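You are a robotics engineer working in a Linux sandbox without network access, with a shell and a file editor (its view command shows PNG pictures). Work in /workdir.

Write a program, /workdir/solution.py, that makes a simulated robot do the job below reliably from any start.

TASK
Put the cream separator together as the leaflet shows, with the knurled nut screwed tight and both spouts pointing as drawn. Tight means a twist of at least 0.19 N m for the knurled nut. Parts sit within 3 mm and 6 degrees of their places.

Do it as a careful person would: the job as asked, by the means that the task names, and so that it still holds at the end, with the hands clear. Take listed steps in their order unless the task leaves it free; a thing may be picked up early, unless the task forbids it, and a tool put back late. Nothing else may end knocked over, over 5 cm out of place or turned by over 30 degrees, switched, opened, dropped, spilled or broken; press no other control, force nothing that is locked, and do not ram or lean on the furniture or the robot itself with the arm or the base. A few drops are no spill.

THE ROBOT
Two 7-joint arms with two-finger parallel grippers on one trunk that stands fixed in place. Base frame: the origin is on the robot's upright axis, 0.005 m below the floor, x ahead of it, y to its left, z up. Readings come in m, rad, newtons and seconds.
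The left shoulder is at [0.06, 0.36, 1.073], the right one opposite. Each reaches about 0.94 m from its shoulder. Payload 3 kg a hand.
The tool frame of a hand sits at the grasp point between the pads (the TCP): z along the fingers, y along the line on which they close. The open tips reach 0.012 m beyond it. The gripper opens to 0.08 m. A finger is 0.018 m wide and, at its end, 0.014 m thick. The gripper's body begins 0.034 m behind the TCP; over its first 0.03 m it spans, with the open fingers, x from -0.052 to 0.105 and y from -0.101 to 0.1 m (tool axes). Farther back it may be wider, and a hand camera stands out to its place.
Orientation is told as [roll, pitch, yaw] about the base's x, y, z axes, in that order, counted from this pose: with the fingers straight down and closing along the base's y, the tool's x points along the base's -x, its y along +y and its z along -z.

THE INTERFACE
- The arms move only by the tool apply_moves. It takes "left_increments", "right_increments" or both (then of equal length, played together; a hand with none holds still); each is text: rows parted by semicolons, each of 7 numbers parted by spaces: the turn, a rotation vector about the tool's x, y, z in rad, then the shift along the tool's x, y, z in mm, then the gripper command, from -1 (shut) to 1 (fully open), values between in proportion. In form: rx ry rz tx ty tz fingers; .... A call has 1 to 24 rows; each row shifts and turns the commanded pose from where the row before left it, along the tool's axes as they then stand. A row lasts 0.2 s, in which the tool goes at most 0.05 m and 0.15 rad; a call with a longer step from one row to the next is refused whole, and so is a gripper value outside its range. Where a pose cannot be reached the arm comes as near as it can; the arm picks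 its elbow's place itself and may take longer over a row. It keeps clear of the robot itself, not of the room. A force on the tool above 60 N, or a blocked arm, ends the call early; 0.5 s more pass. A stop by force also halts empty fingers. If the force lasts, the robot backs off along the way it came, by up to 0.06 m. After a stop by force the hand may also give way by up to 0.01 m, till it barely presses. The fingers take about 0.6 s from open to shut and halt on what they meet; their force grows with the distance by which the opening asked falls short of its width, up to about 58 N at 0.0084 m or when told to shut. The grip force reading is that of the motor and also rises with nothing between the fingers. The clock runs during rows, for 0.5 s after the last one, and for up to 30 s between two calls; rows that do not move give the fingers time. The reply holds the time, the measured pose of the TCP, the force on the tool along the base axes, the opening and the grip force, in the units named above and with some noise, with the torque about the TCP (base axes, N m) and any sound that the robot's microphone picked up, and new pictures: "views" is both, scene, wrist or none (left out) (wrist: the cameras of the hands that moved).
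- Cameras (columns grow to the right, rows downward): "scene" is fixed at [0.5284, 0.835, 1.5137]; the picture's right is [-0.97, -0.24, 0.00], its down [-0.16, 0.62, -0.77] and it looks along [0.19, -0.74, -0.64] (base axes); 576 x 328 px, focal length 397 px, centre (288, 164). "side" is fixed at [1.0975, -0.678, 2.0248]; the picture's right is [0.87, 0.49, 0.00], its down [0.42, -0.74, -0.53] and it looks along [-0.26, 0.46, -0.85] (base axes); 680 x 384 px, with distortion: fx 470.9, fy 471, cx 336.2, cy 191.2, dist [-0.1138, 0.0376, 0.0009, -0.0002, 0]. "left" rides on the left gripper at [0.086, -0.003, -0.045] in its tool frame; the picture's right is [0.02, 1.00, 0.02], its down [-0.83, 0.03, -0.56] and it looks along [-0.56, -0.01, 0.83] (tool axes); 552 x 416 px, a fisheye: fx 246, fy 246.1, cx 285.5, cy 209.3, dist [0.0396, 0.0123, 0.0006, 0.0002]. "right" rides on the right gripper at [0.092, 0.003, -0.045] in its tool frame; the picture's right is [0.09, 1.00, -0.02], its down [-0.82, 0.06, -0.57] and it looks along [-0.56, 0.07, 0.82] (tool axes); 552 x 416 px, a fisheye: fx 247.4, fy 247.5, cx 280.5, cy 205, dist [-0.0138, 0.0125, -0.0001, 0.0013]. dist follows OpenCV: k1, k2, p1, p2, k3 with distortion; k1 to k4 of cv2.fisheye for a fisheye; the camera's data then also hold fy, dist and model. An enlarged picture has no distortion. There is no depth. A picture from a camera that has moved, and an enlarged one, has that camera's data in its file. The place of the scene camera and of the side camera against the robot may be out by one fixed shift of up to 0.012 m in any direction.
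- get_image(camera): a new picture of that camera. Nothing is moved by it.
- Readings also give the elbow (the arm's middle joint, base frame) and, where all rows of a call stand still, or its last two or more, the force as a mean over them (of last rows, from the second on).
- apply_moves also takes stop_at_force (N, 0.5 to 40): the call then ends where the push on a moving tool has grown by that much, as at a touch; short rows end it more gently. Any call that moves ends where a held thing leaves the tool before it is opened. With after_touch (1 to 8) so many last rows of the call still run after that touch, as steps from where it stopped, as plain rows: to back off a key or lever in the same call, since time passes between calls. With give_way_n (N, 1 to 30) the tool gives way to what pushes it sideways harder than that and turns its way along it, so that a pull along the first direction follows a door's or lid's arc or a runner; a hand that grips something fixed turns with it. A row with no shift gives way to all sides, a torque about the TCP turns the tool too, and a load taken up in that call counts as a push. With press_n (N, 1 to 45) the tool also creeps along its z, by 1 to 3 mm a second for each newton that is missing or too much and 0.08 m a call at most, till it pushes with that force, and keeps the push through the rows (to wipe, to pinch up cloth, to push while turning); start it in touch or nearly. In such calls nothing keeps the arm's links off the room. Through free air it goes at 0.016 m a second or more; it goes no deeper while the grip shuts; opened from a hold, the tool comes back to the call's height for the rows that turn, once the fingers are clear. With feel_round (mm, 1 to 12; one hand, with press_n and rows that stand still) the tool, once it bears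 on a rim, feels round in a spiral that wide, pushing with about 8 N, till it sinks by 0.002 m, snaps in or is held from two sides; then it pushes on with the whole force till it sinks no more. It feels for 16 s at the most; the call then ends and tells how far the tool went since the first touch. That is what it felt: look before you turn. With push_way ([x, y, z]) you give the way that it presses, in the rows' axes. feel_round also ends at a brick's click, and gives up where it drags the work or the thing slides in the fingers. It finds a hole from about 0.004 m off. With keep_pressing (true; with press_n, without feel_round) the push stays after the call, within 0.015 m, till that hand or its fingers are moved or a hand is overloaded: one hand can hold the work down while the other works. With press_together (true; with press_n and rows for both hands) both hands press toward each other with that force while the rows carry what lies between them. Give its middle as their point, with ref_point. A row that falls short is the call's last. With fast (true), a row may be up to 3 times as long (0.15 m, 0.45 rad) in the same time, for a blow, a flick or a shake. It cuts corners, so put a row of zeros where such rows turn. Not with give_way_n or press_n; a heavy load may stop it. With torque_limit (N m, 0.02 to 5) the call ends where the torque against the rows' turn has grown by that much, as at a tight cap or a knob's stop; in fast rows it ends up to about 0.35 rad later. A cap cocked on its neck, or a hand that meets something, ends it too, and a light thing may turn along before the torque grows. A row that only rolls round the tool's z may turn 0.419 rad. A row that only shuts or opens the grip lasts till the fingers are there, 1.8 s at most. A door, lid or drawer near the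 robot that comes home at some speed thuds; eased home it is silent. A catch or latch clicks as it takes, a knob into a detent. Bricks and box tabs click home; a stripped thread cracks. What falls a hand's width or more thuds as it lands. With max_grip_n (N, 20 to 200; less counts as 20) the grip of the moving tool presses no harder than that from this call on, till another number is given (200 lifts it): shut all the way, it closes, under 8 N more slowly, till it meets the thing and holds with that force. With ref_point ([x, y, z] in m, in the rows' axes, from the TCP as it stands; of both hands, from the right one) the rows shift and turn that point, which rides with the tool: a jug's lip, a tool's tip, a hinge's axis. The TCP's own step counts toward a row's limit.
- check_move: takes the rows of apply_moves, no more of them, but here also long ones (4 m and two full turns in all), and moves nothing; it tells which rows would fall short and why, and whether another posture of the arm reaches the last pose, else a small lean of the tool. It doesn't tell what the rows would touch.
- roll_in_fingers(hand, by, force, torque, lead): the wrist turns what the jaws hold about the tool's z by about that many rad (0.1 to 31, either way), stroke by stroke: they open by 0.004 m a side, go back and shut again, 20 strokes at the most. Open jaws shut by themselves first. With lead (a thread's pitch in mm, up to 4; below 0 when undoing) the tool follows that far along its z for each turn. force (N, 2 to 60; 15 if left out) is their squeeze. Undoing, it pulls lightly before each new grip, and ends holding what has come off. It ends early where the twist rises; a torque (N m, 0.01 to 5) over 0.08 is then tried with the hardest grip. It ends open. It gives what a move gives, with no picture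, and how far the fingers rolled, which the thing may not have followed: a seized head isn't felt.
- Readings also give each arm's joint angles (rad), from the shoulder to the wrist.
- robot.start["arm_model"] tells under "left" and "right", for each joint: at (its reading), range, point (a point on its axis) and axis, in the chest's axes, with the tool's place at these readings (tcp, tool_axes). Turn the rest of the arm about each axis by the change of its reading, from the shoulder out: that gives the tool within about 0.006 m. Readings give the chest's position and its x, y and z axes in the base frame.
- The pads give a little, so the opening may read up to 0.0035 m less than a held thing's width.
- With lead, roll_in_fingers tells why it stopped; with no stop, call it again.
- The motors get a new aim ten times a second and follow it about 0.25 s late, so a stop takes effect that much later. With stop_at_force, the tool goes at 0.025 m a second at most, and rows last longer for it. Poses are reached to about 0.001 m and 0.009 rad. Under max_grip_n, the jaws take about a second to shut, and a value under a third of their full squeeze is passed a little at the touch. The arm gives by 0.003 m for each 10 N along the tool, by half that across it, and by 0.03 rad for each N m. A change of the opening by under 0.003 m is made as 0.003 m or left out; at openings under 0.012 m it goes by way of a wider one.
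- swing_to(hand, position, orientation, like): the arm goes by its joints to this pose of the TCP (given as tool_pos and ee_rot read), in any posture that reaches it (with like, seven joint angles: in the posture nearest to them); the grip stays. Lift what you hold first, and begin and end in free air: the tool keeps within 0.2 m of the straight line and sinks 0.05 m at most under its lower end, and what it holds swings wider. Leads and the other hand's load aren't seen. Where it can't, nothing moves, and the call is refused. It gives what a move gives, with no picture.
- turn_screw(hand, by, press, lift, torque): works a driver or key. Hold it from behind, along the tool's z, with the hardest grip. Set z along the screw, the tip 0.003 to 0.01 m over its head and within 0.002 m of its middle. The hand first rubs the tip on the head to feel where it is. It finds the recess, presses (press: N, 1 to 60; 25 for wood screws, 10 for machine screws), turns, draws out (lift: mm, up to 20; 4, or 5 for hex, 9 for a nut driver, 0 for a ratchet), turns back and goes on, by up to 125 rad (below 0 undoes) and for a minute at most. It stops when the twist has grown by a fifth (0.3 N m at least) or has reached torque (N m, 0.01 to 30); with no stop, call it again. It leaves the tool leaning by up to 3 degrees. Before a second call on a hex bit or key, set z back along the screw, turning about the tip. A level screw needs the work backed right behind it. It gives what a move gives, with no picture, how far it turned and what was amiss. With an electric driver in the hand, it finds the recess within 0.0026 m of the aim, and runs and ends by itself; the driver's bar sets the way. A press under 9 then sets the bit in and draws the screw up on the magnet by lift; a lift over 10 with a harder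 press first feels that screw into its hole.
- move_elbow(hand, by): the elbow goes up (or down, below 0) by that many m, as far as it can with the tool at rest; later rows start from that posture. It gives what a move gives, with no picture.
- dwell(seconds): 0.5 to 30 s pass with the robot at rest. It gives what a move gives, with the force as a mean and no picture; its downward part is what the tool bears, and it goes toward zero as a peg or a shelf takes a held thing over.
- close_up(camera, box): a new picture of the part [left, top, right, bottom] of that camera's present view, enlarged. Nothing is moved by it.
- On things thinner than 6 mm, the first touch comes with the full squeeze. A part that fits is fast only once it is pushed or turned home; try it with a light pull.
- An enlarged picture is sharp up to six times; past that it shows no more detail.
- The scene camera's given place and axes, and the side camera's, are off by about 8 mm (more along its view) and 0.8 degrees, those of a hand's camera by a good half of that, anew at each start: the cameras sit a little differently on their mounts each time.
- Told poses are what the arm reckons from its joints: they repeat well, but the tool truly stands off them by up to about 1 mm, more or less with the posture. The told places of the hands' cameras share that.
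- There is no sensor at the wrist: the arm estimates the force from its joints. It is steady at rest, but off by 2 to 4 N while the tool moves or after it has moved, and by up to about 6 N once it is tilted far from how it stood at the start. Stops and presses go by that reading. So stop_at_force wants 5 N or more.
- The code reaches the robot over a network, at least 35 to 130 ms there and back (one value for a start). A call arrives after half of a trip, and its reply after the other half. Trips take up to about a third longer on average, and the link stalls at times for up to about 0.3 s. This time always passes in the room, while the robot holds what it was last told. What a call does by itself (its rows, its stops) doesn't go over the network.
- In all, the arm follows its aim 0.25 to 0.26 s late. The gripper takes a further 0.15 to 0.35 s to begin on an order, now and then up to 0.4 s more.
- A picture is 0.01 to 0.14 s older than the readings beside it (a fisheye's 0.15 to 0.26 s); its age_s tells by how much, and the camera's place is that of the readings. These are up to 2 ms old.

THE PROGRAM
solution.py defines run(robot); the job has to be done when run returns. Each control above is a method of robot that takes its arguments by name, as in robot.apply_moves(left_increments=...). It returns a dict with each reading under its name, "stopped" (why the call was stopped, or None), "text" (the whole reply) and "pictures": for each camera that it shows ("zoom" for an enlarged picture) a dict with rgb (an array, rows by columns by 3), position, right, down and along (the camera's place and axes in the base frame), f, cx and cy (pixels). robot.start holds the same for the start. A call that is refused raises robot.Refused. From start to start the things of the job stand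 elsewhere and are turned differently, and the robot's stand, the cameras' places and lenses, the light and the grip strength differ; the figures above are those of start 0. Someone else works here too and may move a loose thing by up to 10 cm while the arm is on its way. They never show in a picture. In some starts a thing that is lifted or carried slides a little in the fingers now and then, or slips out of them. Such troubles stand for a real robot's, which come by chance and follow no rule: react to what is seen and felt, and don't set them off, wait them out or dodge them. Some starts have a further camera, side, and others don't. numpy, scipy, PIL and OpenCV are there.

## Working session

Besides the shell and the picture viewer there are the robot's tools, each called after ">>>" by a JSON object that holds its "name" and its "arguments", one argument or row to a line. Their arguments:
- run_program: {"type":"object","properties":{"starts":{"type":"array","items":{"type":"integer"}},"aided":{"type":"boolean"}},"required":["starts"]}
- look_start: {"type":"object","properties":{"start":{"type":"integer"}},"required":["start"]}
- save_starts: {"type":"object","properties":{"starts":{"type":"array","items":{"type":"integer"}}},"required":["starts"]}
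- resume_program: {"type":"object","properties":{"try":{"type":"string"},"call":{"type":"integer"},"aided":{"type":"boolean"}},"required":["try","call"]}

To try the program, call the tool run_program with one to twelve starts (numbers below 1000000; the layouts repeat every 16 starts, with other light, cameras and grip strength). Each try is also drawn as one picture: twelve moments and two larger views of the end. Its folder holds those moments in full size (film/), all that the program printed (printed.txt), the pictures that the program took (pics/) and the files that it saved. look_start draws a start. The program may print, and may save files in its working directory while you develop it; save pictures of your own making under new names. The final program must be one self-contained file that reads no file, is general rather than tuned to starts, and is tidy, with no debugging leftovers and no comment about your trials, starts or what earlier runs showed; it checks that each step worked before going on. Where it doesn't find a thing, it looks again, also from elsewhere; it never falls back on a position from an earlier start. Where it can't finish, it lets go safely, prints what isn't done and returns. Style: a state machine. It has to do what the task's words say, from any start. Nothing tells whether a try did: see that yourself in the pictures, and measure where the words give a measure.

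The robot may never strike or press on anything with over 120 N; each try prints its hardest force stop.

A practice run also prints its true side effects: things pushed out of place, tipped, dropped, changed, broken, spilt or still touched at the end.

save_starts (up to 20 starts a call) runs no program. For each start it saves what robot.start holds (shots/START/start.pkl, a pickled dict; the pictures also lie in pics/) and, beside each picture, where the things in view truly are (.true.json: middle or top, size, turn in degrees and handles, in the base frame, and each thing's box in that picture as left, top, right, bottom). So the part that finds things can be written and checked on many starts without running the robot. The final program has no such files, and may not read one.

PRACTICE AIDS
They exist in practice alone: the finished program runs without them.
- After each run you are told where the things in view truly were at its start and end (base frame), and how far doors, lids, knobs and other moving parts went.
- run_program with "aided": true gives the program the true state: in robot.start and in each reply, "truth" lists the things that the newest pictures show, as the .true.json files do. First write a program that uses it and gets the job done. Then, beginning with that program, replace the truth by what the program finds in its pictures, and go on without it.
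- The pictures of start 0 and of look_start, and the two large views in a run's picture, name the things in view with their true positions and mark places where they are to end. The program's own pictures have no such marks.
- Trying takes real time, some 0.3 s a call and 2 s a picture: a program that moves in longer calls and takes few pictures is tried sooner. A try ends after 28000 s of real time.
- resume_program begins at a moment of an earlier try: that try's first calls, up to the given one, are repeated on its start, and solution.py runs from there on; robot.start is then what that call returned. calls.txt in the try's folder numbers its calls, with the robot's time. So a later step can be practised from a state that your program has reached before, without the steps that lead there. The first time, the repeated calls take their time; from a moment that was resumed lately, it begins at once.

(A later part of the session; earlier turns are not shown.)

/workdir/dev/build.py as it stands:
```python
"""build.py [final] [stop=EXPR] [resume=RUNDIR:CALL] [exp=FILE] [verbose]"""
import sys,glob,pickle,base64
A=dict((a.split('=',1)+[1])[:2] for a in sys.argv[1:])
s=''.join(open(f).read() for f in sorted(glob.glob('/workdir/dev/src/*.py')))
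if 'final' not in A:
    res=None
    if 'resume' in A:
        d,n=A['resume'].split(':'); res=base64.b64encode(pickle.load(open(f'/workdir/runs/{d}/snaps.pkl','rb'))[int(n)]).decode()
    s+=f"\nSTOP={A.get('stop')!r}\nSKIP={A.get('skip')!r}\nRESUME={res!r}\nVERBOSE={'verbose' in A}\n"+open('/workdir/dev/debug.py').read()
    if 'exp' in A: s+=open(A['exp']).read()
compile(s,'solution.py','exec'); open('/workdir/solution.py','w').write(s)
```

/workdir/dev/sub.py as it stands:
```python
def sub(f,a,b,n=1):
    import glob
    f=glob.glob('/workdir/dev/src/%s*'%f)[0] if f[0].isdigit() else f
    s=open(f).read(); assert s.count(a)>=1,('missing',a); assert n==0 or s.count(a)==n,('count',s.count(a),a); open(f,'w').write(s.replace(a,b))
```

```bash
cd /workdir/dev; cat src/40_hand.py; cat debug.py
```

```text
# ---------------------------------------------------------------------------------------------
# Moving
# ---------------------------------------------------------------------------------------------

class Setback(Exception):
    """A step didn't work out."""


class OutOfSight(Setback):
    """The hand can't bring its camera to bear on a place."""


ARM_SPAN = 0.714                    # shoulder to wrist, just short of a stretched elbow
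WRIST_BACK, WRIST_ASIDE = 0.207, 0.088      # the wrist's place, from the TCP
ARM_GIVE = 0.0003                   # for each newton, at the least
REST_POSTURE = [-0.4, -0.5, 0.0, 2.3, 0.0, 1.3, -0.4]
WIDE_OPEN = 0.08
PICTURE_AGE = 0.4                   # the arm has to stand still this long before a picture


def lean_and_yaw(tool):
    """Splits a tool pose into a turn about the upright and the lean that follows it."""
    axis = np.cross(-UP, tool[:3, 2])
    lean = unit(axis) * np.arctan2(np.linalg.norm(axis), -tool[2, 2])
    return lean, heading_of(turn(*-lean) @ tool @ FINGERS_DOWN)


def tool_pose(place, yaw=0.0, pitch=0.0):
    return standing(place, yaw) @ turn(y=pitch) @ FINGERS_DOWN


class Hand:
    def __init__(self, robot, side):
        self.robot, self.side = robot, side
        self.outward = 1 if side == "left" else -1
        self.read(robot.start)
        self.aim, self.jaw = self.pose, WIDE_OPEN
        self.lens = robot.start["pictures"][side]
        self.told_mount = self.mount = inverse(self.pose) @ camera_pose(self.lens)
        model = robot.start["arm_model"][side]
        self.shoulder = np.add(robot.start["chest position"], model["point"][0])
        self.twist_range = np.sort(np.sign(model["axis"][6][2]) * np.array(model["range"][6]))
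        self.rest = tool_pose((0.42, 0.52 * self.outward, 1.17))
        self.base = None            # the separator's base, as this arm measures it

    def read(self, reply):
        self.reply = reply
        self.pose = shift(*reply[f"{self.side}_tool_pos"])
        self.pose[:3, :3] = Rotation.from_euler("xyz", reply[f"{self.side}_ee_rot"]).as_matrix()
        self.pose = self.pose @ FINGERS_DOWN
        self.opening = reply[f"{self.side}_opening"]
        self.force = np.array(reply[f"{self.side}_wrist_force"])
        self.squeezing = self.opening > 0.0007 and reply[f"{self.side}_grip_force"] > 8
        self.wound_up = abs(reply[f"{self.side}_joint angles"][2]) > 0.9
        return reply

    def bearing(self, place):
        return np.arctan2(place[1] - self.shoulder[1], place[0] - self.shoulder[0])

    def twist(self, tool):
        """About how far the last joint is turned at a pose."""
        middle = self.twist_range.mean()
        return middle + wrapped(lean_and_yaw(tool)[1] - self.bearing(place_of(tool)) - middle)

    def spare_reach(self, tool):
        x, y, z = apply(inverse(tool), self.shoulder)
        return ARM_SPAN - np.hypot(np.hypot(x, y) - WRIST_ASIDE, z + WRIST_BACK)

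    def drawn_in(self, tool):
        """The pose, shifted toward the shoulder if the arm is too short for it."""
        short = 1.2 * min(0.0, self.spare_reach(tool))
        return shift(*apply(turn(z=self.bearing(place_of(tool))), (short, 0, 0))) @ tool

    def strain(self, tool):
        """0 for an easy pose, rising toward the arm's limits, and infinite beyond them."""
        reach = self.spare_reach(tool)
        twist = np.ptp(self.twist_range) / 2 - abs(self.twist(tool) - self.twist_range.mean()) - 0.2
        if reach < 0 or twist < 0:
            return np.inf
        return max(0, 1 - reach / 0.02) ** 2 + 0.5 * max(0, 1 - twist / 0.3)

    def way_to(self, goal):
        """Poses from here to the goal, turning the way that the last joint allows."""
        ends = [np.r_[place_of(tool), lean_and_yaw(tool)[0],
                      self.twist(tool) + self.bearing(place_of(tool))] for tool in (self.aim, goal)]
        change = ends[1] - ends[0]
        count = int(max(np.linalg.norm(change[:2]) / 0.025, np.linalg.norm(change[3:]) / 0.12)) + 2
        return [shift(*at[:3]) @ turn(*at[3:6]) @ turn(z=at[6]) @ FINGERS_DOWN
                for at in np.linspace(*ends, count)]

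    def move(self, *goals, pace=0.045, spin=0.14, **options):
        """Goes through the poses in straight lines. Tells whether it did so without a stop."""
        poses = [self.aim]
        for goal in goals:
            start, step = poses[-1], inverse(poses[-1]) @ goal
            count = int(max(np.linalg.norm(place_of(step)) / pace,
                            np.linalg.norm(turn_of(step)) / spin)) + 1
            poses += [between(start, goal, (i + 1) / count) for i in range(count)]
        for first in range(0, len(poses) - 1, 24):
            leg = poses[first:first + 25]
            rows = [[*turn_of(step), *place_of(step) / MM, 2 * self.jaw / WIDE_OPEN - 1]
                    for step in (inverse(a) @ b for a, b in zip(leg, leg[1:]))]
            text = "; ".join(" ".join(f"{value:.5f}" for value in row) for row in rows)
            self.read(self.robot.apply_moves(**{f"{self.side}_increments": text}, **options))
            if self.reply["stopped"] or "out of reach" in self.reply["text"]:
                self.aim = self.nearest_on(leg)
                return False
            self.aim = leg[-1]
        return True

    def unwind(self):
        """Long travel turns the first and third joints against each other; this turns them back."""
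        self.read(self.robot.swing_to(hand=self.side, position=place_of(self.rest).tolist(),
                                      orientation=[0.0, 0.0, 0.0], like=REST_POSTURE))
        self.aim = self.pose if self.reply["stopped"] else self.rest

    def nearest_on(self, poses):
        """Where along the poses a stopped move has left the commanded pose."""
        def gap(pose):
            miss = inverse(pose) @ self.pose
            return np.hypot(np.linalg.norm(place_of(miss)), 0.1 * np.linalg.norm(turn_of(miss)))

        nearest = min((between(a, b, share) for a, b in zip(poses, poses[1:])
                       for share in np.linspace(0, 1, 21)), key=gap)
        return nearest if gap(nearest) < 0.004 else self.pose

    def settle(self, goal, point=(0, 0, 0), within=0.35 * MM, side=None):
        """Moves in free air till a point of the tool is where the goal pose has it.

        The joints stick in very short moves, so each try takes a run-up from above and aside.
        """
        if side is None:
            side = apply(turn(z=self.bearing(place_of(goal))), (0, 1, 0))
        run_up = shift(*0.004 * (side + UP)) @ goal
        for share in (1.0, 0.7, 0.7, 0.7, 0.0):
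            if not self.move(run_up, run_up, goal, pace=0.02) and self.reply["stopped"]:
                raise Setback(f"the {self.side} arm was stopped on its way")
            error = apply(self.pose, point) - apply(goal, point)
            twist = turn_of(self.pose @ inverse(goal))
            twist *= abs(twist) > 0.007
            if np.linalg.norm(error * (1, 1, 0.5)) < within and not twist.any():
                break
            self.aim = nudged(self.aim, share * np.r_[error, twist], apply(goal, point))

    def feel_to(self, goal, force=6.0, pace=0.004):
        """Goes to the goal gently. Tells whether it got there without touching anything."""
        return self.move(goal, pace=pace, stop_at_force=force)

    def feel_round(self):
        """Presses down lightly and goes round in a small spiral, till the held part sinks."""
        down = (self.aim[:3, :3].T @ -UP).tolist()
        self.move(*[self.aim] * 8, press_n=10, push_way=down, feel_round=3)
        self.ease()

    def push_down(self, force, most):
        """Pushes in short steps, till the force is reached or the tool has sunk by the most."""
        lowest = self.pose[2, 3] - most
        for _ in range(40):
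            moved = self.move(shift(z=-0.002) @ self.aim)
            if not moved or self.force[2] > force or self.pose[2, 3] < lowest:
                break
        self.ease()

    def ease(self):
        """Takes a downward push off without lifting the tool."""
        for _ in range(6):
            if self.force[2] > 4:
                self.move(shift(z=ARM_GIVE * self.force[2]) @ self.aim)
        self.aim = self.pose

    def coax(self, point, place):
        """Edges a point of the tool sideways till it is over the place, or till it is resisted."""
        for _ in range(8):
            miss = (place - apply(self.pose, point))[:2]
            if np.linalg.norm(miss) < 0.5 * MM or np.linalg.norm(self.force[:2]) > 10:
                break
            self.move(shift(*0.7 * miss) @ self.aim)

    def rise(self, by):
        return self.feel_to(shift(z=by) @ self.aim, 25, 0.005)

    def set_jaw(self, opening, **options):
        self.jaw = float(np.clip(opening, 0, WIDE_OPEN))
        self.move(self.aim, **options)

    def viewpoint(self, target, distance, yaw, pitch, aside):
        """The tool pose from which the camera has the target that far ahead and aside."""
        tool = tool_pose((0, 0, 0), yaw, pitch)
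        return shift(*(target - apply(tool @ self.mount, (aside, 0, distance)))) @ tool

    def look(self, target=None, radius=None):
        """A picture: the whole view, or an enlarged one of a ball round the target."""
        time.sleep(PICTURE_AGE)
        if target is None:
            picture = self.robot.get_image(camera=self.side)["pictures"][self.side]
        else:
            seen = apply(inverse(self.pose @ self.mount), target)
            half = max(42, self.lens["f"] * np.arctan2(radius, np.linalg.norm(seen)))
            size = np.array(self.lens["rgb"].shape[1::-1])
            centre = np.clip(lens_pixels(self.lens, seen), half, size - half)
            box = [int(edge) for edge in (*(centre - half), *(centre + half))]
            picture = self.robot.close_up(camera=self.side, box=box)["pictures"]["zoom"]
        tool = camera_pose(picture) @ inverse(self.told_mount)
        return View(picture, tool, self.mount, self.opening)

    def hull(self, opening, spacing=(0.015, 0.012, 0.04)):
        """Points on the underside and the sides of the hand, in the tool frame."""
        camera = place_of(self.told_mount)
        boxes = finger_boxes(opening) + [
            ((-0.032, -0.035, -0.105), (0.06, 0.035, -0.078)),
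            ((-0.053, -0.017, -0.08), (-0.03, 0.017, -0.044)),
            (camera + (-0.016, -0.015, -0.035), camera + (0.026, 0.015, 0.004)),
            ((-0.06, -0.09, -0.2), (0.06, 0.09, -0.105))]
        return np.vstack([grid(*map(np.linspace, low, high, (np.subtract(high, low) // spacing).astype(int) + 2))
                          for low, high in boxes])

    def forearm(self, tool):
        """Points under the wrist and the forearm, in the base frame."""
        toward = unit(apply(inverse(tool), self.shoulder) * (1, 1, 0))
        wrist = apply(tool, toward * WRIST_ASIDE - UP * WRIST_BACK)
        frame = standing(wrist, self.bearing(wrist)) @ turn(y=0.2)
        return apply(frame, grid(np.arange(-0.2, 0.05, 0.04), (-0.07, 0, 0.07), (-0.06,)))

    def room(self, tool, opening, obstacles):
        """The arm's least gap to the obstacles; the fingertips may come right down on one."""
        hull = np.minimum(self.hull(opening), (1, 1, TIP - 0.008))
        return clearance(np.vstack([apply(tool, hull), self.forearm(tool)]), obstacles)


def columns(body):
    """Upright columns that cover a body, as rows of x, y, radius and the height of the top."""
    shape = body.shape
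    if tilt_of(body.pose) > 0.3:
        return [[*body.middle[:2], body.extent, body.top]]
    spots = [(0, r, z) for r, z in shape.profile
             if not any(r2 >= r and z2 >= z and (r2, z2) != (r, z) for r2, z2 in shape.profile)]
    for low, high in shape.boxes:
        top = high[2] if shape is PLUG else high[2] + 10
        spots += [(x, high[1] + 2, top) for x in np.linspace(low[0] + 6, high[0] - 6, 5)]
    return [[*apply(body.drawing, (x, 0, z))[:2], r * body.size, apply(body.drawing, (x, 0, z))[2]]
            for x, r, z in spots]


def gaps(points, obstacles):
    """For each point and column: how far the point is beside it, and how far above it."""
    beside = np.hypot(points[:, None, 0] - obstacles[:, 0], points[:, None, 1] - obstacles[:, 1])
    return beside - obstacles[:, 2], points[:, None, 2] - obstacles[:, 3]


def clearance(points, obstacles):
    return np.maximum(*gaps(points, obstacles)).min()




# ======================= development layer =======================
import pickle, time, traceback
np.set_printoptions(suppress=True, precision=1, linewidth=200)
LOG = []; JOINTS = []
def log(*a): LOG.append(' '.join(str(x) for x in a))
class Spy:
    def __init__(s, robot): s.r = robot; s.start = robot.start; s.Refused = robot.Refused; s.n = 0; s.truth = list(robot.start.get('truth') or []); s.last = []; s.clock = 0
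    def __getattr__(s, name):
        def call(**kw):
            s.n += 1
            r = getattr(s.r, name)(**kw)
            s.clock = r.get('clock', s.clock)
            if 'left_joint angles' in r: JOINTS.append([s.n, *r['left_joint angles'], *r['right_joint angles'], *r['left_tool_pos'], *r['right_tool_pos']])
            if r.get('pictures'): s.last = r.get('truth') or []
            extra = [l for l in r['text'].split('\n') if not l.startswith(('clock', 'left_', 'right_', 'chest', 'left joints', 'right joints')) and 'of its own' not in l and 'stops so far' not in l and l.strip()]
            side = kw.get('hand') or ('left' if 'left_increments' in kw else 'right' if 'right_increments' in kw else None)
            opts = {k: v for k, v in kw.items() if 'increments' not in k}
            if side and (extra or opts or VERBOSE):
                log('      #%d %s' % (s.n, name if name != 'apply_moves' else ''), opts, np.array(r[side + '_tool_pos']) * 1e3, 'F', r[side + '_wrist_force'], 'Tz', r[side + '_torque'][2], 'o', r[side + '_opening'], r[side + '_grip_force'],
                    ' | '.join(extra).replace('the force on the tool changed by as much as was asked; the commanded pose now lies on the row\'s line, as far along as the tool got', 'touch'))
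            elif extra and name == 'dwell': log('      #%d dwell' % s.n, extra)
            return r
        return call
def desc(b): return '%s %s h%.1f t%.1f m%.2f' % (b.shape.name, place_of(b.pose) * 1e3, np.degrees(heading_of(b.pose)), np.degrees(tilt_of(b.pose)), b.match)
def true(spy, b):
    c = [t for t in spy.last if t['name'] == b.shape.name]
    if not c: return ''
    t = min(c, key=lambda t: np.linalg.norm(np.array(t['centre']) - b.middle)); C = np.array(t['centre'])
    if 'spout' in t['name']: C = C - 33.8 * b.size * np.array([np.cos(np.radians(t['yaw'])), np.sin(np.radians(t['yaw'])), b.pose[2, 0]])
    return 'TRUE-seen %s yaw %s tilt %s z %s' % ((C - b.middle) * 1e3, t.get('yaw'), t.get('tilt'), t.get('foot_top_z', t.get('top_z')))
VIEWS = []; SNAPS = {}; CUR = {}
_look = Hand.look
def look(self, *a, **k):
    v = _look(self, *a, **k); job = CUR['job']
    v.rec = dict(n=self.robot.n, picture=dict(v.picture, rgb=None), tool=v.tool, mount=self.mount, opening=self.opening, side=self.side, state=CUR['state'], truth=self.robot.last, size=job.size, table=job.table, fits=[],
                 built=[(b.shape.name, b.pose.copy()) for b in job.built], part=job.part and (job.part.shape.name, job.part.pose.copy()), held=job.grip and job.grip.held.copy())
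    VIEWS.append(v.rec); return v
Hand.look = look
_refine = refine
def refine(views, body, leeway, others=(), *a, **k):
    b = _refine(views, body, leeway, others, *a, **k)
    for v in views:
        if hasattr(v, 'rec'): v.rec['fits'].append((b.shape.name, b.pose.copy(), b.size, b.match, [(o.shape.name, o.pose.copy()) for o in others]))
    if not CUR.get('quiet') and CUR['state'] not in ('survey', 'find_base', 'look_for', 'measure_base') and (CUR['state'] != 'read_leaflet' or a and len(a[0]) == 4): log('    fit#%d' % CUR['job'].robot.n, len(views), desc(b), true(CUR['job'].robot, b))
    return b
_hunt = hunt
def hunt(view, body, leeway, frame, others=()):
    CUR['quiet'] = 1; b = _hunt(view, body, leeway, frame, others); CUR['quiet'] = 0
    view.rec['fits'][-6:] = [(b.shape.name, b.pose.copy(), b.size, b.match, [(o.shape.name, o.pose.copy()) for o in others])]
    log('    fit#%d' % CUR['job'].robot.n, 1, desc(b), true(CUR['job'].robot, b)); return b
_locate = locate
def locate(views, guesses, others=()):
    CUR['quiet'] = 1; b = _locate(views, guesses, others); CUR['quiet'] = 0
    for v in views: v.rec['fits'] = [(b.shape.name, b.pose.copy(), b.size, b.match, [])]
    log('    locate#%d' % CUR['job'].robot.n, len(guesses), 'first %.2f' % guesses[0].match, desc(b), true(CUR['job'].robot, b)); return b
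_cal = calibrate
def calibrate(sightings, mount, base):
    m, b, e = _cal(sightings, mount, base)
    log('    cal', place_of(inverse(mount) @ m) * 1e3, turn_of(inverse(mount) @ m) * 1e3, place_of(b.pose) * 1e3, 's %.4f err %.2f' % (b.size * 1e3, e), np.array([100 * x.match for _, x in sightings], int)); return m, b, e
ALL = {s.name: s for s in globals().copy().values() if isinstance(s, Shape)}
class P(pickle.Pickler):
    def persistent_id(s, o):
        if isinstance(o, Shape): return ('shape', o.name)
        if isinstance(o, Step): return ('step', STEPS.index(o))
        if isinstance(o, Spy): return ('spy', 0)
        if isinstance(o, np.ndarray) and o.size > 50000: return ('arr', o.shape)
def run(robot):
    import io, base64
    spy = Spy(robot); t0 = time.time()
    if RESUME:
        class U(pickle.Unpickler):
            def persistent_load(s, k): return ALL[k[1]] if k[0] == 'shape' else STEPS[k[1]] if k[0] == 'step' else spy if k[0] == 'spy' else np.zeros(k[1], np.uint8) if k[0] == 'arr' else globals()[k[1]]
        job, name, spy.n = U(io.BytesIO(base64.b64decode(RESUME))).load()
    else:
        job = Assembly(spy); name = None
        T = {t['name']: t for t in spy.truth}
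        if 'drying board' in T: log('true scale %.3f table %.3f' % (T['drying board']['size'][0] / .3, T['drying board']['foot_top_z'][0]))
    CUR['job'] = job; CUR['name'] = name
    adv = Assembly.advance
    class P2(P):
        def persistent_id(s, o): return ('cls', o.__name__) if isinstance(o, type) and globals().get(o.__name__) is o else P.persistent_id(s, o)
    def dump(self, name):
        f = io.BytesIO(); P2(f).dump((self, name, spy.n)); SNAPS.setdefault(spy.n, f.getvalue())
    CUR['dump'] = dump
    def advance(self, state):
        CUR['state'] = state.__name__
        if SKIP and state.__name__ == 'choose': self.todo = [s for s in self.todo if s.shape not in eval(SKIP)]
        dump(self, state.__name__)
        if STOP and eval(STOP, globals(), dict(job=self, state=state.__name__, done=len(STEPS) - len(self.todo))): return None
        open('log.txt', 'w').write('\n'.join(LOG) + '\n'); import resource
        log('@%d t%.0f r%.0f/%dMB %s %s %s' % (spy.n, spy.clock, time.time() - t0, resource.getrusage(0).ru_maxrss / 1e3, state.__name__, self.todo[0].shape.name if self.todo else '', self.hand.side))
        nxt = adv(self, state)
        if state.__name__ == 'read_leaflet': log('    drawn', np.degrees(list(self.drawn.values())))
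        if state.__name__ == 'look_for' and self.part: log('    ', desc(self.part), true(spy, self.part))
        if state.__name__ == 'survey':
            spy.last, keep = spy.truth, spy.last
            for b in self.loose: log('    ', desc(b), true(spy, b))
        if state.__name__ == 'find_base' and self.built: log('    ', desc(self.built[0]), self.size)
        if state.__name__ == 'measure_base': log('    heading %.1f' % np.degrees(self.heading))
        if state.__name__ == 'choose' and self.grip and self.todo and self.part and nxt == self.approach:
            g = self.grip; l, y = lean_and_yaw(g.tool)
            log('    grip', self.part.shape.name, g.hand.side, 'yaw %.0f lean %.2f reach %.3f room %.3f' % (np.degrees(y), np.linalg.norm(l), g.hand.spare_reach(g.tool), g.hand.room(g.tool, g.opening, self.obstacles(self.part)[1:])))
        if state.__name__ == 'take': CUR['held'] = self.grip.held.copy()
        if state.__name__ == 'line_up' and 'held' in CUR:
            log('    in hand: shift', (place_of(self.grip.held) - place_of(CUR['held'])) * 1e3, 'turn', np.degrees(turn_of(self.grip.held @ inverse(CUR['held']))))
        return nxt
    Assembly.advance = advance
    import builtins
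    globals()['print'] = lambda *a, **k: (log('PRINT', *a), builtins.print(*a, **k))
    try:
        if 'experiment' in globals(): CUR['state'] = 'exp'; experiment(job, spy)
        elif name:
            state = getattr(job, name)
            while state: state = job.advance(state)
        else: job.run()
    except Exception: log(traceback.format_exc()); builtins.print(traceback.format_exc()[-700:])
    builtins.print('done %d, real %.0f s' % (len(STEPS) - len(job.todo), time.time() - t0))
    open('log.txt', 'w').write('\n'.join(LOG) + '\n'); pickle.dump(VIEWS, open('views.pkl', 'wb')); pickle.dump(SNAPS, open('snaps.pkl', 'wb')); pickle.dump(JOINTS, open('joints.pkl', 'wb'))
```

```bash
cd /workdir/dev; cat t30.py; python3 t30.py '(56,59,63,64)' 2>&1 | tail -40; cat lg.py; cat sub.py
```

```text
import glob,re,sys
for f in sorted(glob.glob('/workdir/runs/0*/log.txt')):
    run=f.split('/')[3]
    if int(run[:3]) not in eval(sys.argv[1]): continue
    t=open(f).read(); out=[]; st=None
    full=max([float(x) for x in re.findall(r' o [\d.]+ ([\d.]+)',t)]+[0])
    for l in t.split('\n'):
        if l.startswith('@'):
            st=l.split()[3] if 'rubber ring' in l else None
            if st in('take','tuck_ring','look_for'): out.append(st.upper())
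        elif st in('take','lay_ring'):
            m=re.search(r"\{'(\w+)': ([\d.]+)\}.* o ([\d.]+) ([\d.]+)",l)
            if m and float(m[3])<0.005: out.append('%s%.1f/%s'%(st[0],float(m[3])*1e3,m[4]))
        if st and 'PRINT' in l: out.append('!'+l.split()[1]+('left' if 'left the tool' in l else ''))
    print(run[:3],run[9:],'%.0f'%full,*out[:16])
056 49 32 TAKE t0.0/26.9 t1.8/1.3 l1.8/2.1
056 50 50 TAKE t2.0/0.1 t2.0/0.1 l2.2/0.1 TUCK_RING TUCK_RING
056 51 63 TAKE t1.8/6.3 t1.8/6.4 l1.8/6.5
056 52 39 TAKE t2.3/3.3 t2.3/2.9 l2.3/2.8
056 53 68 TAKE t1.9/3.6 t2.0/4.2 l2.0/4.6
056 54 45 TAKE t0.0/42.5 t2.0/1.4 l2.0/2.9
056 55 35 TAKE t0.3/34.6 t2.4/2.8 l2.4/2.1
056 56 0
059 55 36 TAKE t0.0/34.6 t1.9/4.0 l1.9/4.0
059 57 59 TAKE t0.0/48.7 t2.2/4.5 l2.2/3.7
059 58 44 TAKE t1.8/3.0 t1.8/3.3 l1.7/3.5
059 59 54 TAKE t0.0/42.5 t1.6/2.1 l1.6/2.6
059 60 63 TAKE t0.0/58.6 t2.1/4.0 l2.1/4.3
059 62 58 TAKE t2.0/1.9 t1.8/1.2 l1.8/0.9
059 63 31 TAKE t2.0/2.7 t1.8/1.1 l1.8/0.8
059 64 46 TAKE t2.1/6.5 t2.1/6.2 l2.1/6.4
059 65 54 TAKE t1.8/3.3 t1.8/3.3 l1.8/3.0 TUCK_RING !tuck_ring: LOOK_FOR
059 66 53 TAKE t2.0/2.7 t1.8/2.5 l1.8/1.9
059 67 59 TAKE t0.0/56.0 t2.1/5.1 l2.1/4.6
063 61 37 TAKE t2.0/0.1 t2.0/0.5 l1.5/2.4 !check: LOOK_FOR TAKE t1.5/0.6 t1.5/1.2 l1.5/0.8
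064 61 29
"""lg.py RUN FROM_PATTERN [lines] : condensed log"""
import sys,re
L=open(f'/workdir/runs/{sys.argv[1]}/log.txt').read().split('\n')
i=next((i for i,l in enumerate(L) if re.search(sys.argv[2],l)),0); out=[]
for l in L[i:]:
    l=re.sub(r' +',' ',l).replace("{'stop_at_force': 6.0}",'feel').replace("{'stop_at_force': 8}",'feel8').replace("{'max_grip_n': 200}",'jaw').replace('TRUE-seen','T')
    l=re.sub(r", 'push_way': \[[^]]*\]",'',l).replace("{'stop_at_force': 6}",'feel').replace("{'stop_at_force': 25}",'rise').replace("{'max_grip_n': 40}",'jaw40')
    l=re.sub(r'stopped in row \d+ \(\w+ hand\): ','',l)
    m=re.match(r' fit(#\d+) \d ([a-z ]+).* m(-?[\d.]+)',l)
    if m and out and out[-1][0]==m.group(1,2):
        if float(m[3])>=out[-1][1] or ' 2 ' in l[:14]: out[-1]=(m.group(1,2),float(m[3]),l)
        continue
    out.append((m.group(1,2) if m else None,float(m[3]) if m else 0,l))
for o in out[:int(sys.argv[3]) if len(sys.argv)>3 else 60]: print(o[2][:200])
def sub(f,a,b,n=1):
    import glob
    f=glob.glob('/workdir/dev/src/%s*'%f)[0] if f[0].isdigit() else f
    s=open(f).read(); assert s.count(a)>=1,('missing',a); assert n==0 or s.count(a)==n,('count',s.count(a),a); open(f,'w').write(s.replace(a,b))
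```

```bash
cd /workdir/dev; cat src/20_shapes.py
```

```text
# ---------------------------------------------------------------------------------------------
# Drawings of the parts (millimetres, z up from the foot, at nominal size)
# ---------------------------------------------------------------------------------------------

def circle(radius, z, rounding=0.0, y=0.0):
    """Samples of a circular edge, as rows of point, tangent and the edge's own radius."""
    count = int(np.clip(2.2 * radius, 20, 72))
    angle = np.arange(count) * 2 * np.pi / count
    cos, sin, zero = np.cos(angle), np.sin(angle), np.zeros(count)
    return np.stack([radius * cos, radius * sin + y, zero + z, -sin, cos, zero, zero + rounding], 1)


def line(start, end, rounding=0.0):
    """Samples of a straight edge; with a rounding, of the two sides of a rod."""
    start, end = np.array(start, float), np.array(end, float)
    count = int(np.clip(np.linalg.norm(end - start) / 2, 4, 16))
    points = start + (np.arange(count)[:, None] + 0.5) / count * (end - start)
    return np.hstack([points, np.tile([*unit(end - start), rounding], (count, 1))])


def rounded_box(low, high, rounding):
    corners = grid(*zip(np.add(low, rounding), np.subtract(high, rounding)))
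    return [line(a, b, rounding) for a, b in product(corners, corners)
            if (a != b).sum() == 1 and (b >= a).all()]


def channel(top):
    """The edges of a spout's open channel, which runs along x."""
    walls = [line((60, y, top), (123, y, top - 6.8), 1.2) for y in (-9.7, 9.7)]
    return walls + [line((60, y, top - 13), (123, y, top - 19.8)) for y in (-10.9, 10.9)]


def lip(shoulder):
    """The stepped rim that the next part fits over: its profile and its edges."""
    profile = [(57.5, 0), (53.8, 0), (53.8, 3.6), (52.1, 6), (49.2, 6)]
    profile = [(r, shoulder + z) for r, z in profile]
    return profile, [circle(*profile[i]) for i in (0, 3, 4)]


@dataclass(eq=False)
class Hold:
    """Where the fingers take a part."""
    z: float                        # the fingertips' place along its axis
    width: float
    radius: float = 0.0             # above 0: too wide for the jaws, taken by its wall
    angle: float = 0.0              # from where the hand comes: 0 is from the part's top


def lying(z, width):
    return Hold(z, width, 0.0, np.pi / 2)


def upturned(z, width, radius=0.0):
    return Hold(z, width, radius, np.pi)


@dataclass(eq=False)
class Shape:
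    name: str
    colour: str
    profile: list                   # the turned body's section, as (radius, z)
    edges: list                     # what shows as an edge in a picture
    face: tuple                     # a circle (radius, z) on which the colour shows from above
    holds: list = field(default_factory=list)   # the first is the one that it is put on by
    boxes: list = field(default_factory=list)   # what stands out of the turned body
    period: float = 0.0             # above 0: its heading matters, and repeats after this angle
    lean: float = 0.75              # how far the hand may lean when it holds the part
    rim: tuple = ()                 # an inner edge (radius, z) by which it can be pulled along

    @property
    def hold(self):
        return self.holds[0]

    @cached_property
    def samples(self):
        return np.vstack(self.edges)

    @cached_property
    def underside(self):
        """The circular edges that don't show while it stands."""
        known = KDTree(np.c_[np.hypot(*self.samples[:, :2].T), self.samples[:, 2]])
        return [circle(r, z) for r, z in self.profile
                if r and z < 15 and known.query((r, z))[0] > 1]

    def contour(self, eye):
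        """The lines along which the turned body's surface bends out of an eye's sight."""
        lines = []
        for (r1, z1), (r2, z2) in zip(self.profile, self.profile[1:]):
            if r1 and abs(z2 - z1) > 8:
                cos = (r1 + (r2 - r1) * (eye[2] - z1) / (z2 - z1)) / np.hypot(eye[0], eye[1])
                for side in (-1, 1) if abs(cos) < 1 else ():
                    way = turn(z=np.arctan2(eye[1], eye[0]) + side * np.arccos(cos))
                    lines.append(line(*apply(way, [(r1, 0, z1), (r2, 0, z2)])))
        return lines

    @cached_property
    def hull(self):
        """Points that span it."""
        points = [circle(r, z)[::3, :3] for r, z in self.profile]
        points += [grid(np.linspace(low[0], high[0], 5), (low[1], high[1]), (low[2] - 4, high[2]))
                   for low, high in self.boxes]
        return np.vstack(points)

    @cached_property
    def radius(self):
        return max(r for r, _ in self.profile)

    @cached_property
    def height(self):
        return max([z for _, z in self.profile] + [high[2] for _, high in self.boxes])

    @cached_property
    def extent(self):
        """The radius of a ball round its middle that holds all its edges."""
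        return np.linalg.norm(self.samples[:, :3] - UP * self.height / 2, axis=1).max()

    @cached_property
    def section(self):
        """The profile as a mask of ten cells a millimetre, made slightly thinner."""
        mask = np.zeros((int(10 * self.height) + 20, int(10 * self.radius) + 10), np.uint8)
        cv2.fillPoly(mask, [np.round(10 * np.add(self.profile, (0, 1))).astype(np.int32)], 1)
        return cv2.erode(mask, np.ones((7, 7), np.uint8)) > 0

    def contains(self, points):
        rows, columns = self.section.shape
        row = np.clip(10 * points[..., 2] + 10.5, 0, rows - 1).astype(int)
        column = np.clip(10 * np.hypot(points[..., 0], points[..., 1]) + 0.5, 0, columns - 1)
        inside = self.section[row, column.astype(int)]
        for low, high in self.boxes:
            core = np.clip(points, np.add(low, 3), np.subtract(high, 3))
            inside |= np.linalg.norm(points - core, axis=-1) < 2.8
        return inside


def make_shapes():
    base_lip, base_rim = lip(66)
    milk_lip, milk_rim = lip(46)
    cream_lip, cream_rim = lip(30)
    chamber_lip, chamber_rim = lip(40)
    handle = (-20, -5.9, 66.1), (20, 5.9, 82)
    skirt = upturned(7, 3, 56)
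    return [
        Shape("base", "red",
              [(0, 0), (70, 0), (70, 8), (63, 14), *base_lip, (49, 66), (12, 66), (12, 70.5),
               (5, 72), (5, 84), (3, 88), (0, 88)],
              [*base_rim, circle(49, 66), circle(12, 70.5), circle(70, 8), circle(70, 0)], (30, 66)),
        Shape("bowl bottom", "grey",
              [(0, 0), (33, 0), (33, 17.4), (29.9, 17.4), (29.9, 8.4), (24, 8.4), (14, 21), (10, 21),
               (10, 72.4), (8.8, 74), (5.8, 74), (5.8, 30), (0, 30)],
              [circle(5.8, 74), circle(8.8, 74), circle(33, 17.4), circle(29.9, 17.4),
               circle(24, 8.4), line((0, 0, 26), (0, 0, 70), 10)],
              (19, 14), [Hold(37, 20), lying(29, 20), upturned(12, 66)], rim=(29.9, 17.4)),
        Shape("rubber ring", "red", [(25, 0), (29.4, 0), (29.4, 3.6), (25, 3.6)],
              [circle(25, 3.6), circle(29.4, 3.6), circle(25, 0), circle(29.4, 0)],
              (27.2, 3.6), [Hold(-1.5, 4.4, 26.6)]),
        Shape("cone disc", "grey",
              [(22.3, 0), (24, 0), (24, 3), (14, 16), (10.4, 16), (10.4, 12.3), (14, 12.3)],
              [circle(14, 16), circle(10.4, 16), circle(24, 3), circle(24, 0)],
              (12.2, 16), [Hold(-3, 48), upturned(7, 48)]),
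        Shape("top disc", "red",
              [(22.3, 0), (24, 0), (24, 3), (14, 16), (14, 29), (10.4, 29), (10.4, 12.3), (14, 12.3)],
              [circle(14, 29), circle(10.4, 29), circle(24, 3), circle(24, 0), circle(14, 16)],
              (12.2, 29), [Hold(17.5, 28), lying(1.5, 48), upturned(7, 48)]),
        Shape("bowl hood", "grey",
              [(26, 0), (29, 0), (29, 18), (18, 34), (18, 50), (10.3, 50), (10.3, 46), (15, 46),
               (15, 33), (26, 17)],
              [circle(18, 50), circle(10.3, 50), circle(29, 18), circle(18, 34)],
              (14, 50), [Hold(35.5, 36), lying(9, 58), upturned(12, 58)]),
        Shape("knurled nut", "yellow", [(10.2, 0), (16.8, 0), (16.8, 12), (10.2, 12)],
              [circle(10.2, 12), circle(16.8, 12), circle(16.8, 0)],
              (13.5, 12), [Hold(2, 33.6), lying(1, 33.6)]),
        Shape("milk spout", "blue",
              [(54.8, 0), (57.5, 0), *milk_lip, (49.2, 44), (54, 44), (54, 14), (38, 33), (35, 31),
               (54.8, 8)],
              [*milk_rim, circle(38, 33), circle(35, 31), circle(57.5, 0), *channel(35)],
              (53, 50), [Hold(41.5, 8.5, 53.2), skirt], [((57, -11, 16), (125, 11, 26))],
              period=2 * np.pi, rim=milk_lip[-1]),
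        Shape("cream spout", "yellow",
              [(54.8, 0), (57.5, 0), *cream_lip, (49.2, 28), (54, 28), (54, 11), (20.5, 20.9),
               (20.5, 17.9), (54.8, 8)],
              [*cream_rim, circle(20.5, 20.9), circle(57.5, 0), *channel(28)],
              (53, 34), [Hold(21, 8.5, 53.2), skirt], [((57, -11, 9), (125, 11, 19))],
              period=2 * np.pi, rim=cream_lip[-1]),
        Shape("float chamber", "grey",
              [(54.8, 0), (57.5, 0), *chamber_lip, (49.4, 38), (30.9, 24), (30.9, 13), (3.8, 13),
               (3.8, 9.3), (54.8, 9.7)],
              [*chamber_rim, circle(49.4, 38), circle(30.9, 24), circle(3.8, 13)],
              (40, 31), [Hold(41, 4.8, 51.4), skirt], rim=chamber_lip[-1]),
        Shape("float", "grey",
              [(0, 0), (26, 0), (26, 10.5), (24.5, 12), (7, 16), (7, 29), (6, 30), (0, 30)],
              [circle(25.85, 11.3), circle(6.95, 29.3), circle(25.9, 2.4), circle(6.9, 16)],
              (17, 13.5), [Hold(17.5, 14), upturned(9, 52)], lean=0.45),
        Shape("milk tank", "grey",
              [(54.8, 0), (57.5, 0), (57.5, 12), (85, 48), (85, 78), (82, 78), (81.6, 49.2),
               (53.5, 12.3), (12, 12.3), (12, 29.5), (7.8, 29.5), (6.4, 26), (6.4, 8), (54.8, 8)],
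              [circle(83.5, 77.2, 2), circle(81.4, 49.2), circle(53.5, 12.3), circle(12, 29.5),
               circle(7.8, 29.5), circle(85, 48)],
              (68, 30), [Hold(56, 3.5, 83.5), skirt], rim=(82, 78)),
        Shape("tap plug", "red",
              [(0, 0), (4.5, 0), (5.8, 2), (5.8, 26), (9.4, 26), (9.4, 30), (4.8, 31), (4.8, 68),
               (0, 68)],
              [*rounded_box(*handle, 3), line((0, 0, 32), (0, 0, 65), 4.8), circle(9.4, 30),
               circle(9.4, 26.2), line((0, 0, 4), (0, 0, 24), 5.8), circle(5.85, 2.2)],
              (3, 82), [Hold(64, 12), lying(42, 9.6)], [handle], np.pi, 0.375),
    ]


BASE, BOWL, RING, DISC, TOP_DISC, HOOD, NUT, MILK, CREAM, CHAMBER, FLOAT, TANK, PLUG = make_shapes()
BOLTS = Shape("bolt heads", "grey", BASE.profile, [circle(4.6, 7, y=y) for y in (-77, 77)], (30, 66),
              period=np.pi)
PLAN = Shape("leaflet's view from above", "red", [(0, 0), (86.5, 0), (0, 0.1)],
             [circle(86.5, 0), circle(81.5, 0),
              *(line((x, 0, 0), (x, y, 0)) for x in (-6.7, 6.7) for y in (-20, 20))],
             (3, 0), period=np.pi)


@dataclass(eq=False)
class Body:
    """A shape at a pose; size is the length in metres of one millimetre of its drawing."""
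    shape: Shape
    pose: np.ndarray
    size: float
    match: float = 0.0              # how well the pictures bore it out, up to about 1

    @property
    def drawing(self):
        """Takes points of the drawing to the base frame."""
        return self.pose @ np.diag([self.size] * 3 + [1.0])

    @property
    def middle(self):
        return apply(self.drawing, UP * self.shape.height / 2)

    @property
    def radius(self):
        return self.shape.radius * self.size

    @property
    def extent(self):
        return self.shape.extent * self.size

    @property
    def hull(self):
        """Points that span it, in its own frame."""
        return self.shape.hull * self.size

    @property
    def bottom(self):
        return apply(self.pose, self.hull)[:, 2].min()

    @property
    def top(self):
        return apply(self.pose, self.hull)[:, 2].max()

    def at(self, pose, match=0.0):
        return Body(self.shape, pose, self.size, match)

    def centred(self, place):
        return self.at(shift(*place - self.middle) @ self.pose)

    def straightened(self):
        return self.at(standing(self.middle, heading_of(self.pose))).centred(self.middle)

    def hides(self, points, eye):
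        """Which of the points it hides from the eye."""
        to_drawing = inverse(self.drawing)
        points, eye = apply(to_drawing, points), apply(to_drawing, eye)
        rays = unit(eye - points)
        reach = np.hypot(self.shape.extent, self.shape.height / 2)
        nearest = ((UP * self.shape.height / 2 - points) * rays).sum(1)
        along = np.maximum(nearest[:, None] + steps(reach, 0.8), 0.0)
        return self.shape.contains(points[:, None] + along[..., None] * rays[:, None]).any(1)


def finger_edges():
    """The edges of the wide open fingers that the hand's camera sees, in the tool frame."""
    ends = [((8.33, 49.47, -4.5), (8.33, 49.47, 8)), ((8.33, 54.36, -4.5), (8.33, 54.36, 7)),
            ((8.93, 56.2, -7), (10, 64.4, -21)), ((10, 66.47, -24), (10, 66.47, -32)),
            ((-8.33, 41, -5.66), (-8.33, 47, -5.66)), ((7.32, 41, 10.8), (7.32, 53, 10.8)),
            ((-8.93, 48.47, -7), (-10, 55.9, -20))]
    return [line(*np.multiply(pair, (1, side, 1))) for pair in ends for side in (-1, 1)]


FINGERS = Shape("fingers", "grey", [(0, 0), (70, 0), (0, 0.1)], finger_edges(), (0, 0))
TIP = 0.0123                        # the fingertips stand this far beyond the TCP


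def finger_boxes(opening):
    """The fingers and the gripper's body, as (low corner, high corner) in the tool frame."""
    boxes = [((-0.022, -0.103, -0.105), (0.022, 0.103, -0.034))]
    for side in (-1, 1):
        for inner, outer, back, front in ((0, 0.0145, -0.006, TIP), (0.009, 0.021, -0.016, -0.005),
                                          (0.011, 0.028, -0.036, -0.015)):
            near, far = sorted(side * (opening / 2 + y) for y in (inner, outer))
            half = 0.009 if inner == 0 else 0.011
            boxes.append(((-half, near, back), (half, far, front)))
    return boxes
```

```bash
cd /workdir/dev; cp -r src src_v9; python3 - <<'E'
from sub import sub
sub('50','yield 1.5 * over_rails','yield 3 * over_rails')
E
cat t26.py; cat t27.py; python3 t26.py '059_*' | head -30; python3 build.py; grep -n "^STOP\|^SKIP\|^RESUME" ../solution.py | cut -c1-80
```

```text
import glob,pickle,numpy as np,sys
np.set_printoptions(precision=0,suppress=True)
for f in sorted(glob.glob('/workdir/runs/%s*/views.pkl'%sys.argv[1])):
    V=pickle.load(open(f,'rb')); out={}; ax=None
    for r in V:
        T={t['name']:t for t in r['truth']}
        if r['state']=='check' and r['part'][0]=='knurled nut' and 'knurled nut' in T: ax=np.array(T['knurled nut']['centre'][:2])
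        if ax is not None and r['part'] and r['part'][0] in('float','milk tank','tap plug') and r['state'] in('check','line_up') and (r['part'][0],r['state'])!=('float','line_up'):
            d=lambda n:'%s%d'%((np.array(T[n]['centre'][:2])-ax)*1e3+0.01,T[n]['yaw']) if n in T else '-'
            out[r['part'][0][-4:]+r['state'][0]]=(d('float')+'/'+d('float chamber')).replace('.','').replace('[ ','[').replace('  ',' ')
    print(f.split('/')[3][4:],*['%s %s |'%kv for kv in out.items()])
import glob,pickle,numpy as np,sys,re
np.set_printoptions(precision=1,suppress=True)
for f in sorted(glob.glob('/workdir/runs/%s*/views.pkl'%sys.argv[1])):
    V=pickle.load(open(f,'rb')); Y={}
    for r in V:
        T={t['name']:t for t in r['truth']}
        if r['part'] and r['part'][0]=='tap plug' and r['state'] in('check','line_up'):
            Y[r['state']]=np.array([T[n]['yaw'] if n in T else np.nan for n in('milk spout','cream spout','float chamber','float','milk tank')])
    if len(Y)==2: print(f.split('/')[3],Y['check']-Y['line_up'],end='; ')
start55 loatc [2 -1]86/[1 -1]-148 | tankl [2 -1]86/[1 -1]-148 | tankc [2 -1]86/[1 -1]-149 | plugl [2 -1]86/[1 -1]-149 | plugc [0 -1]86/[0 -1]-148 |
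start57 loatc [4 0]-102/[2 0]-115 | tankl [4 0]-102/[2 0]-115 | tankc [4 0]-102/[3 0]-115 | plugl [4 0]-102/[3 0]-115 | plugc [2 0]-103/[0 0]-115 |
start58 loatc [-1 0]-115/[0 0]-109 | tankl [-1 0]-115/[0 0]-109 | tankc [-1 0]-115/[0 0]-109 | plugl [-1 0]-115/[0 0]-109 | plugc [-1 0]-115/[0 0]-109 |
start59 loatc [2 -1]-113/[2 0]-91 | tankl [2 -1]-113/[2 0]-91 | tankc [2 -1]-113/[2 0]-91 | plugl [2 -1]-113/[2 0]-91 | plugc [2 5]-97/[0 2]-85 |
start60 loatc [3 0]-134/[2 0]-100 | tankl [3 0]-134/[2 0]-100 | tankc [3 -1]-134/[2 -1]-101 | plugl [3 -1]-134/[2 -1]-101 | plugc [2 -1]-134/[0 -1]-101 |
start62 loatc [1 0]-142/[1 0]-81 | tankl [1 0]-142/[1 0]-81 | tankc [1 0]-142/[1 -1]-81 | plugl [1 0]-142/[1 -1]-81 | plugc [0 0]-142/[0 0]-81 |
start63 loatc [1 0]-88/[1 0]-78 | tankl [1 0]-88/[1 0]-78 | tankc [1 -1]-88/[1 0]-78 | plugl [1 -1]-88/[1 0]-78 | plugc [0 0]-88/[0 0]-78 |
start64 loatc [0 -1]-110/[1 0]-153 | tankl [0 -1]-110/[1 0]-153 | tankc [0 -1]-110/[1 0]-153 | plugl [0 -1]-110/[1 0]-153 | plugc [-1 -1]-110/[-1 -1]-153 |
start65 loatc [-2 -2]-52/[-3 -1]-136 | tankl [-2 -2]-52/[-3 -1]-136 | tankc [-2 -2]-52/[-3 -1]-136 | plugl [-2 -2]-52/[-3 -1]-136 | plugc [-1 -1]-52/[-2 0]-136 |
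start66 loatc [0 1]-81/[1 1]-123 | tankl [0 1]-81/[1 1]-123 | tankc [0 1]-81/[1 1]-123 | plugl [0 1]-81/[1 1]-123 | plugc [-2 1]-81/[-2 1]-123 |
start67 loatc [0 -1]-102/[1 -1]-87 | tankl [0 -1]-102/[1 -1]-87 | tankc [1 0]-102/[1 -1]-87 | plugl [1 0]-102/[1 -1]-87 | plugc [0 0]-102/[0 -1]-87 |
1946:STOP=None
1947:SKIP=None
1948:RESUME=None
```

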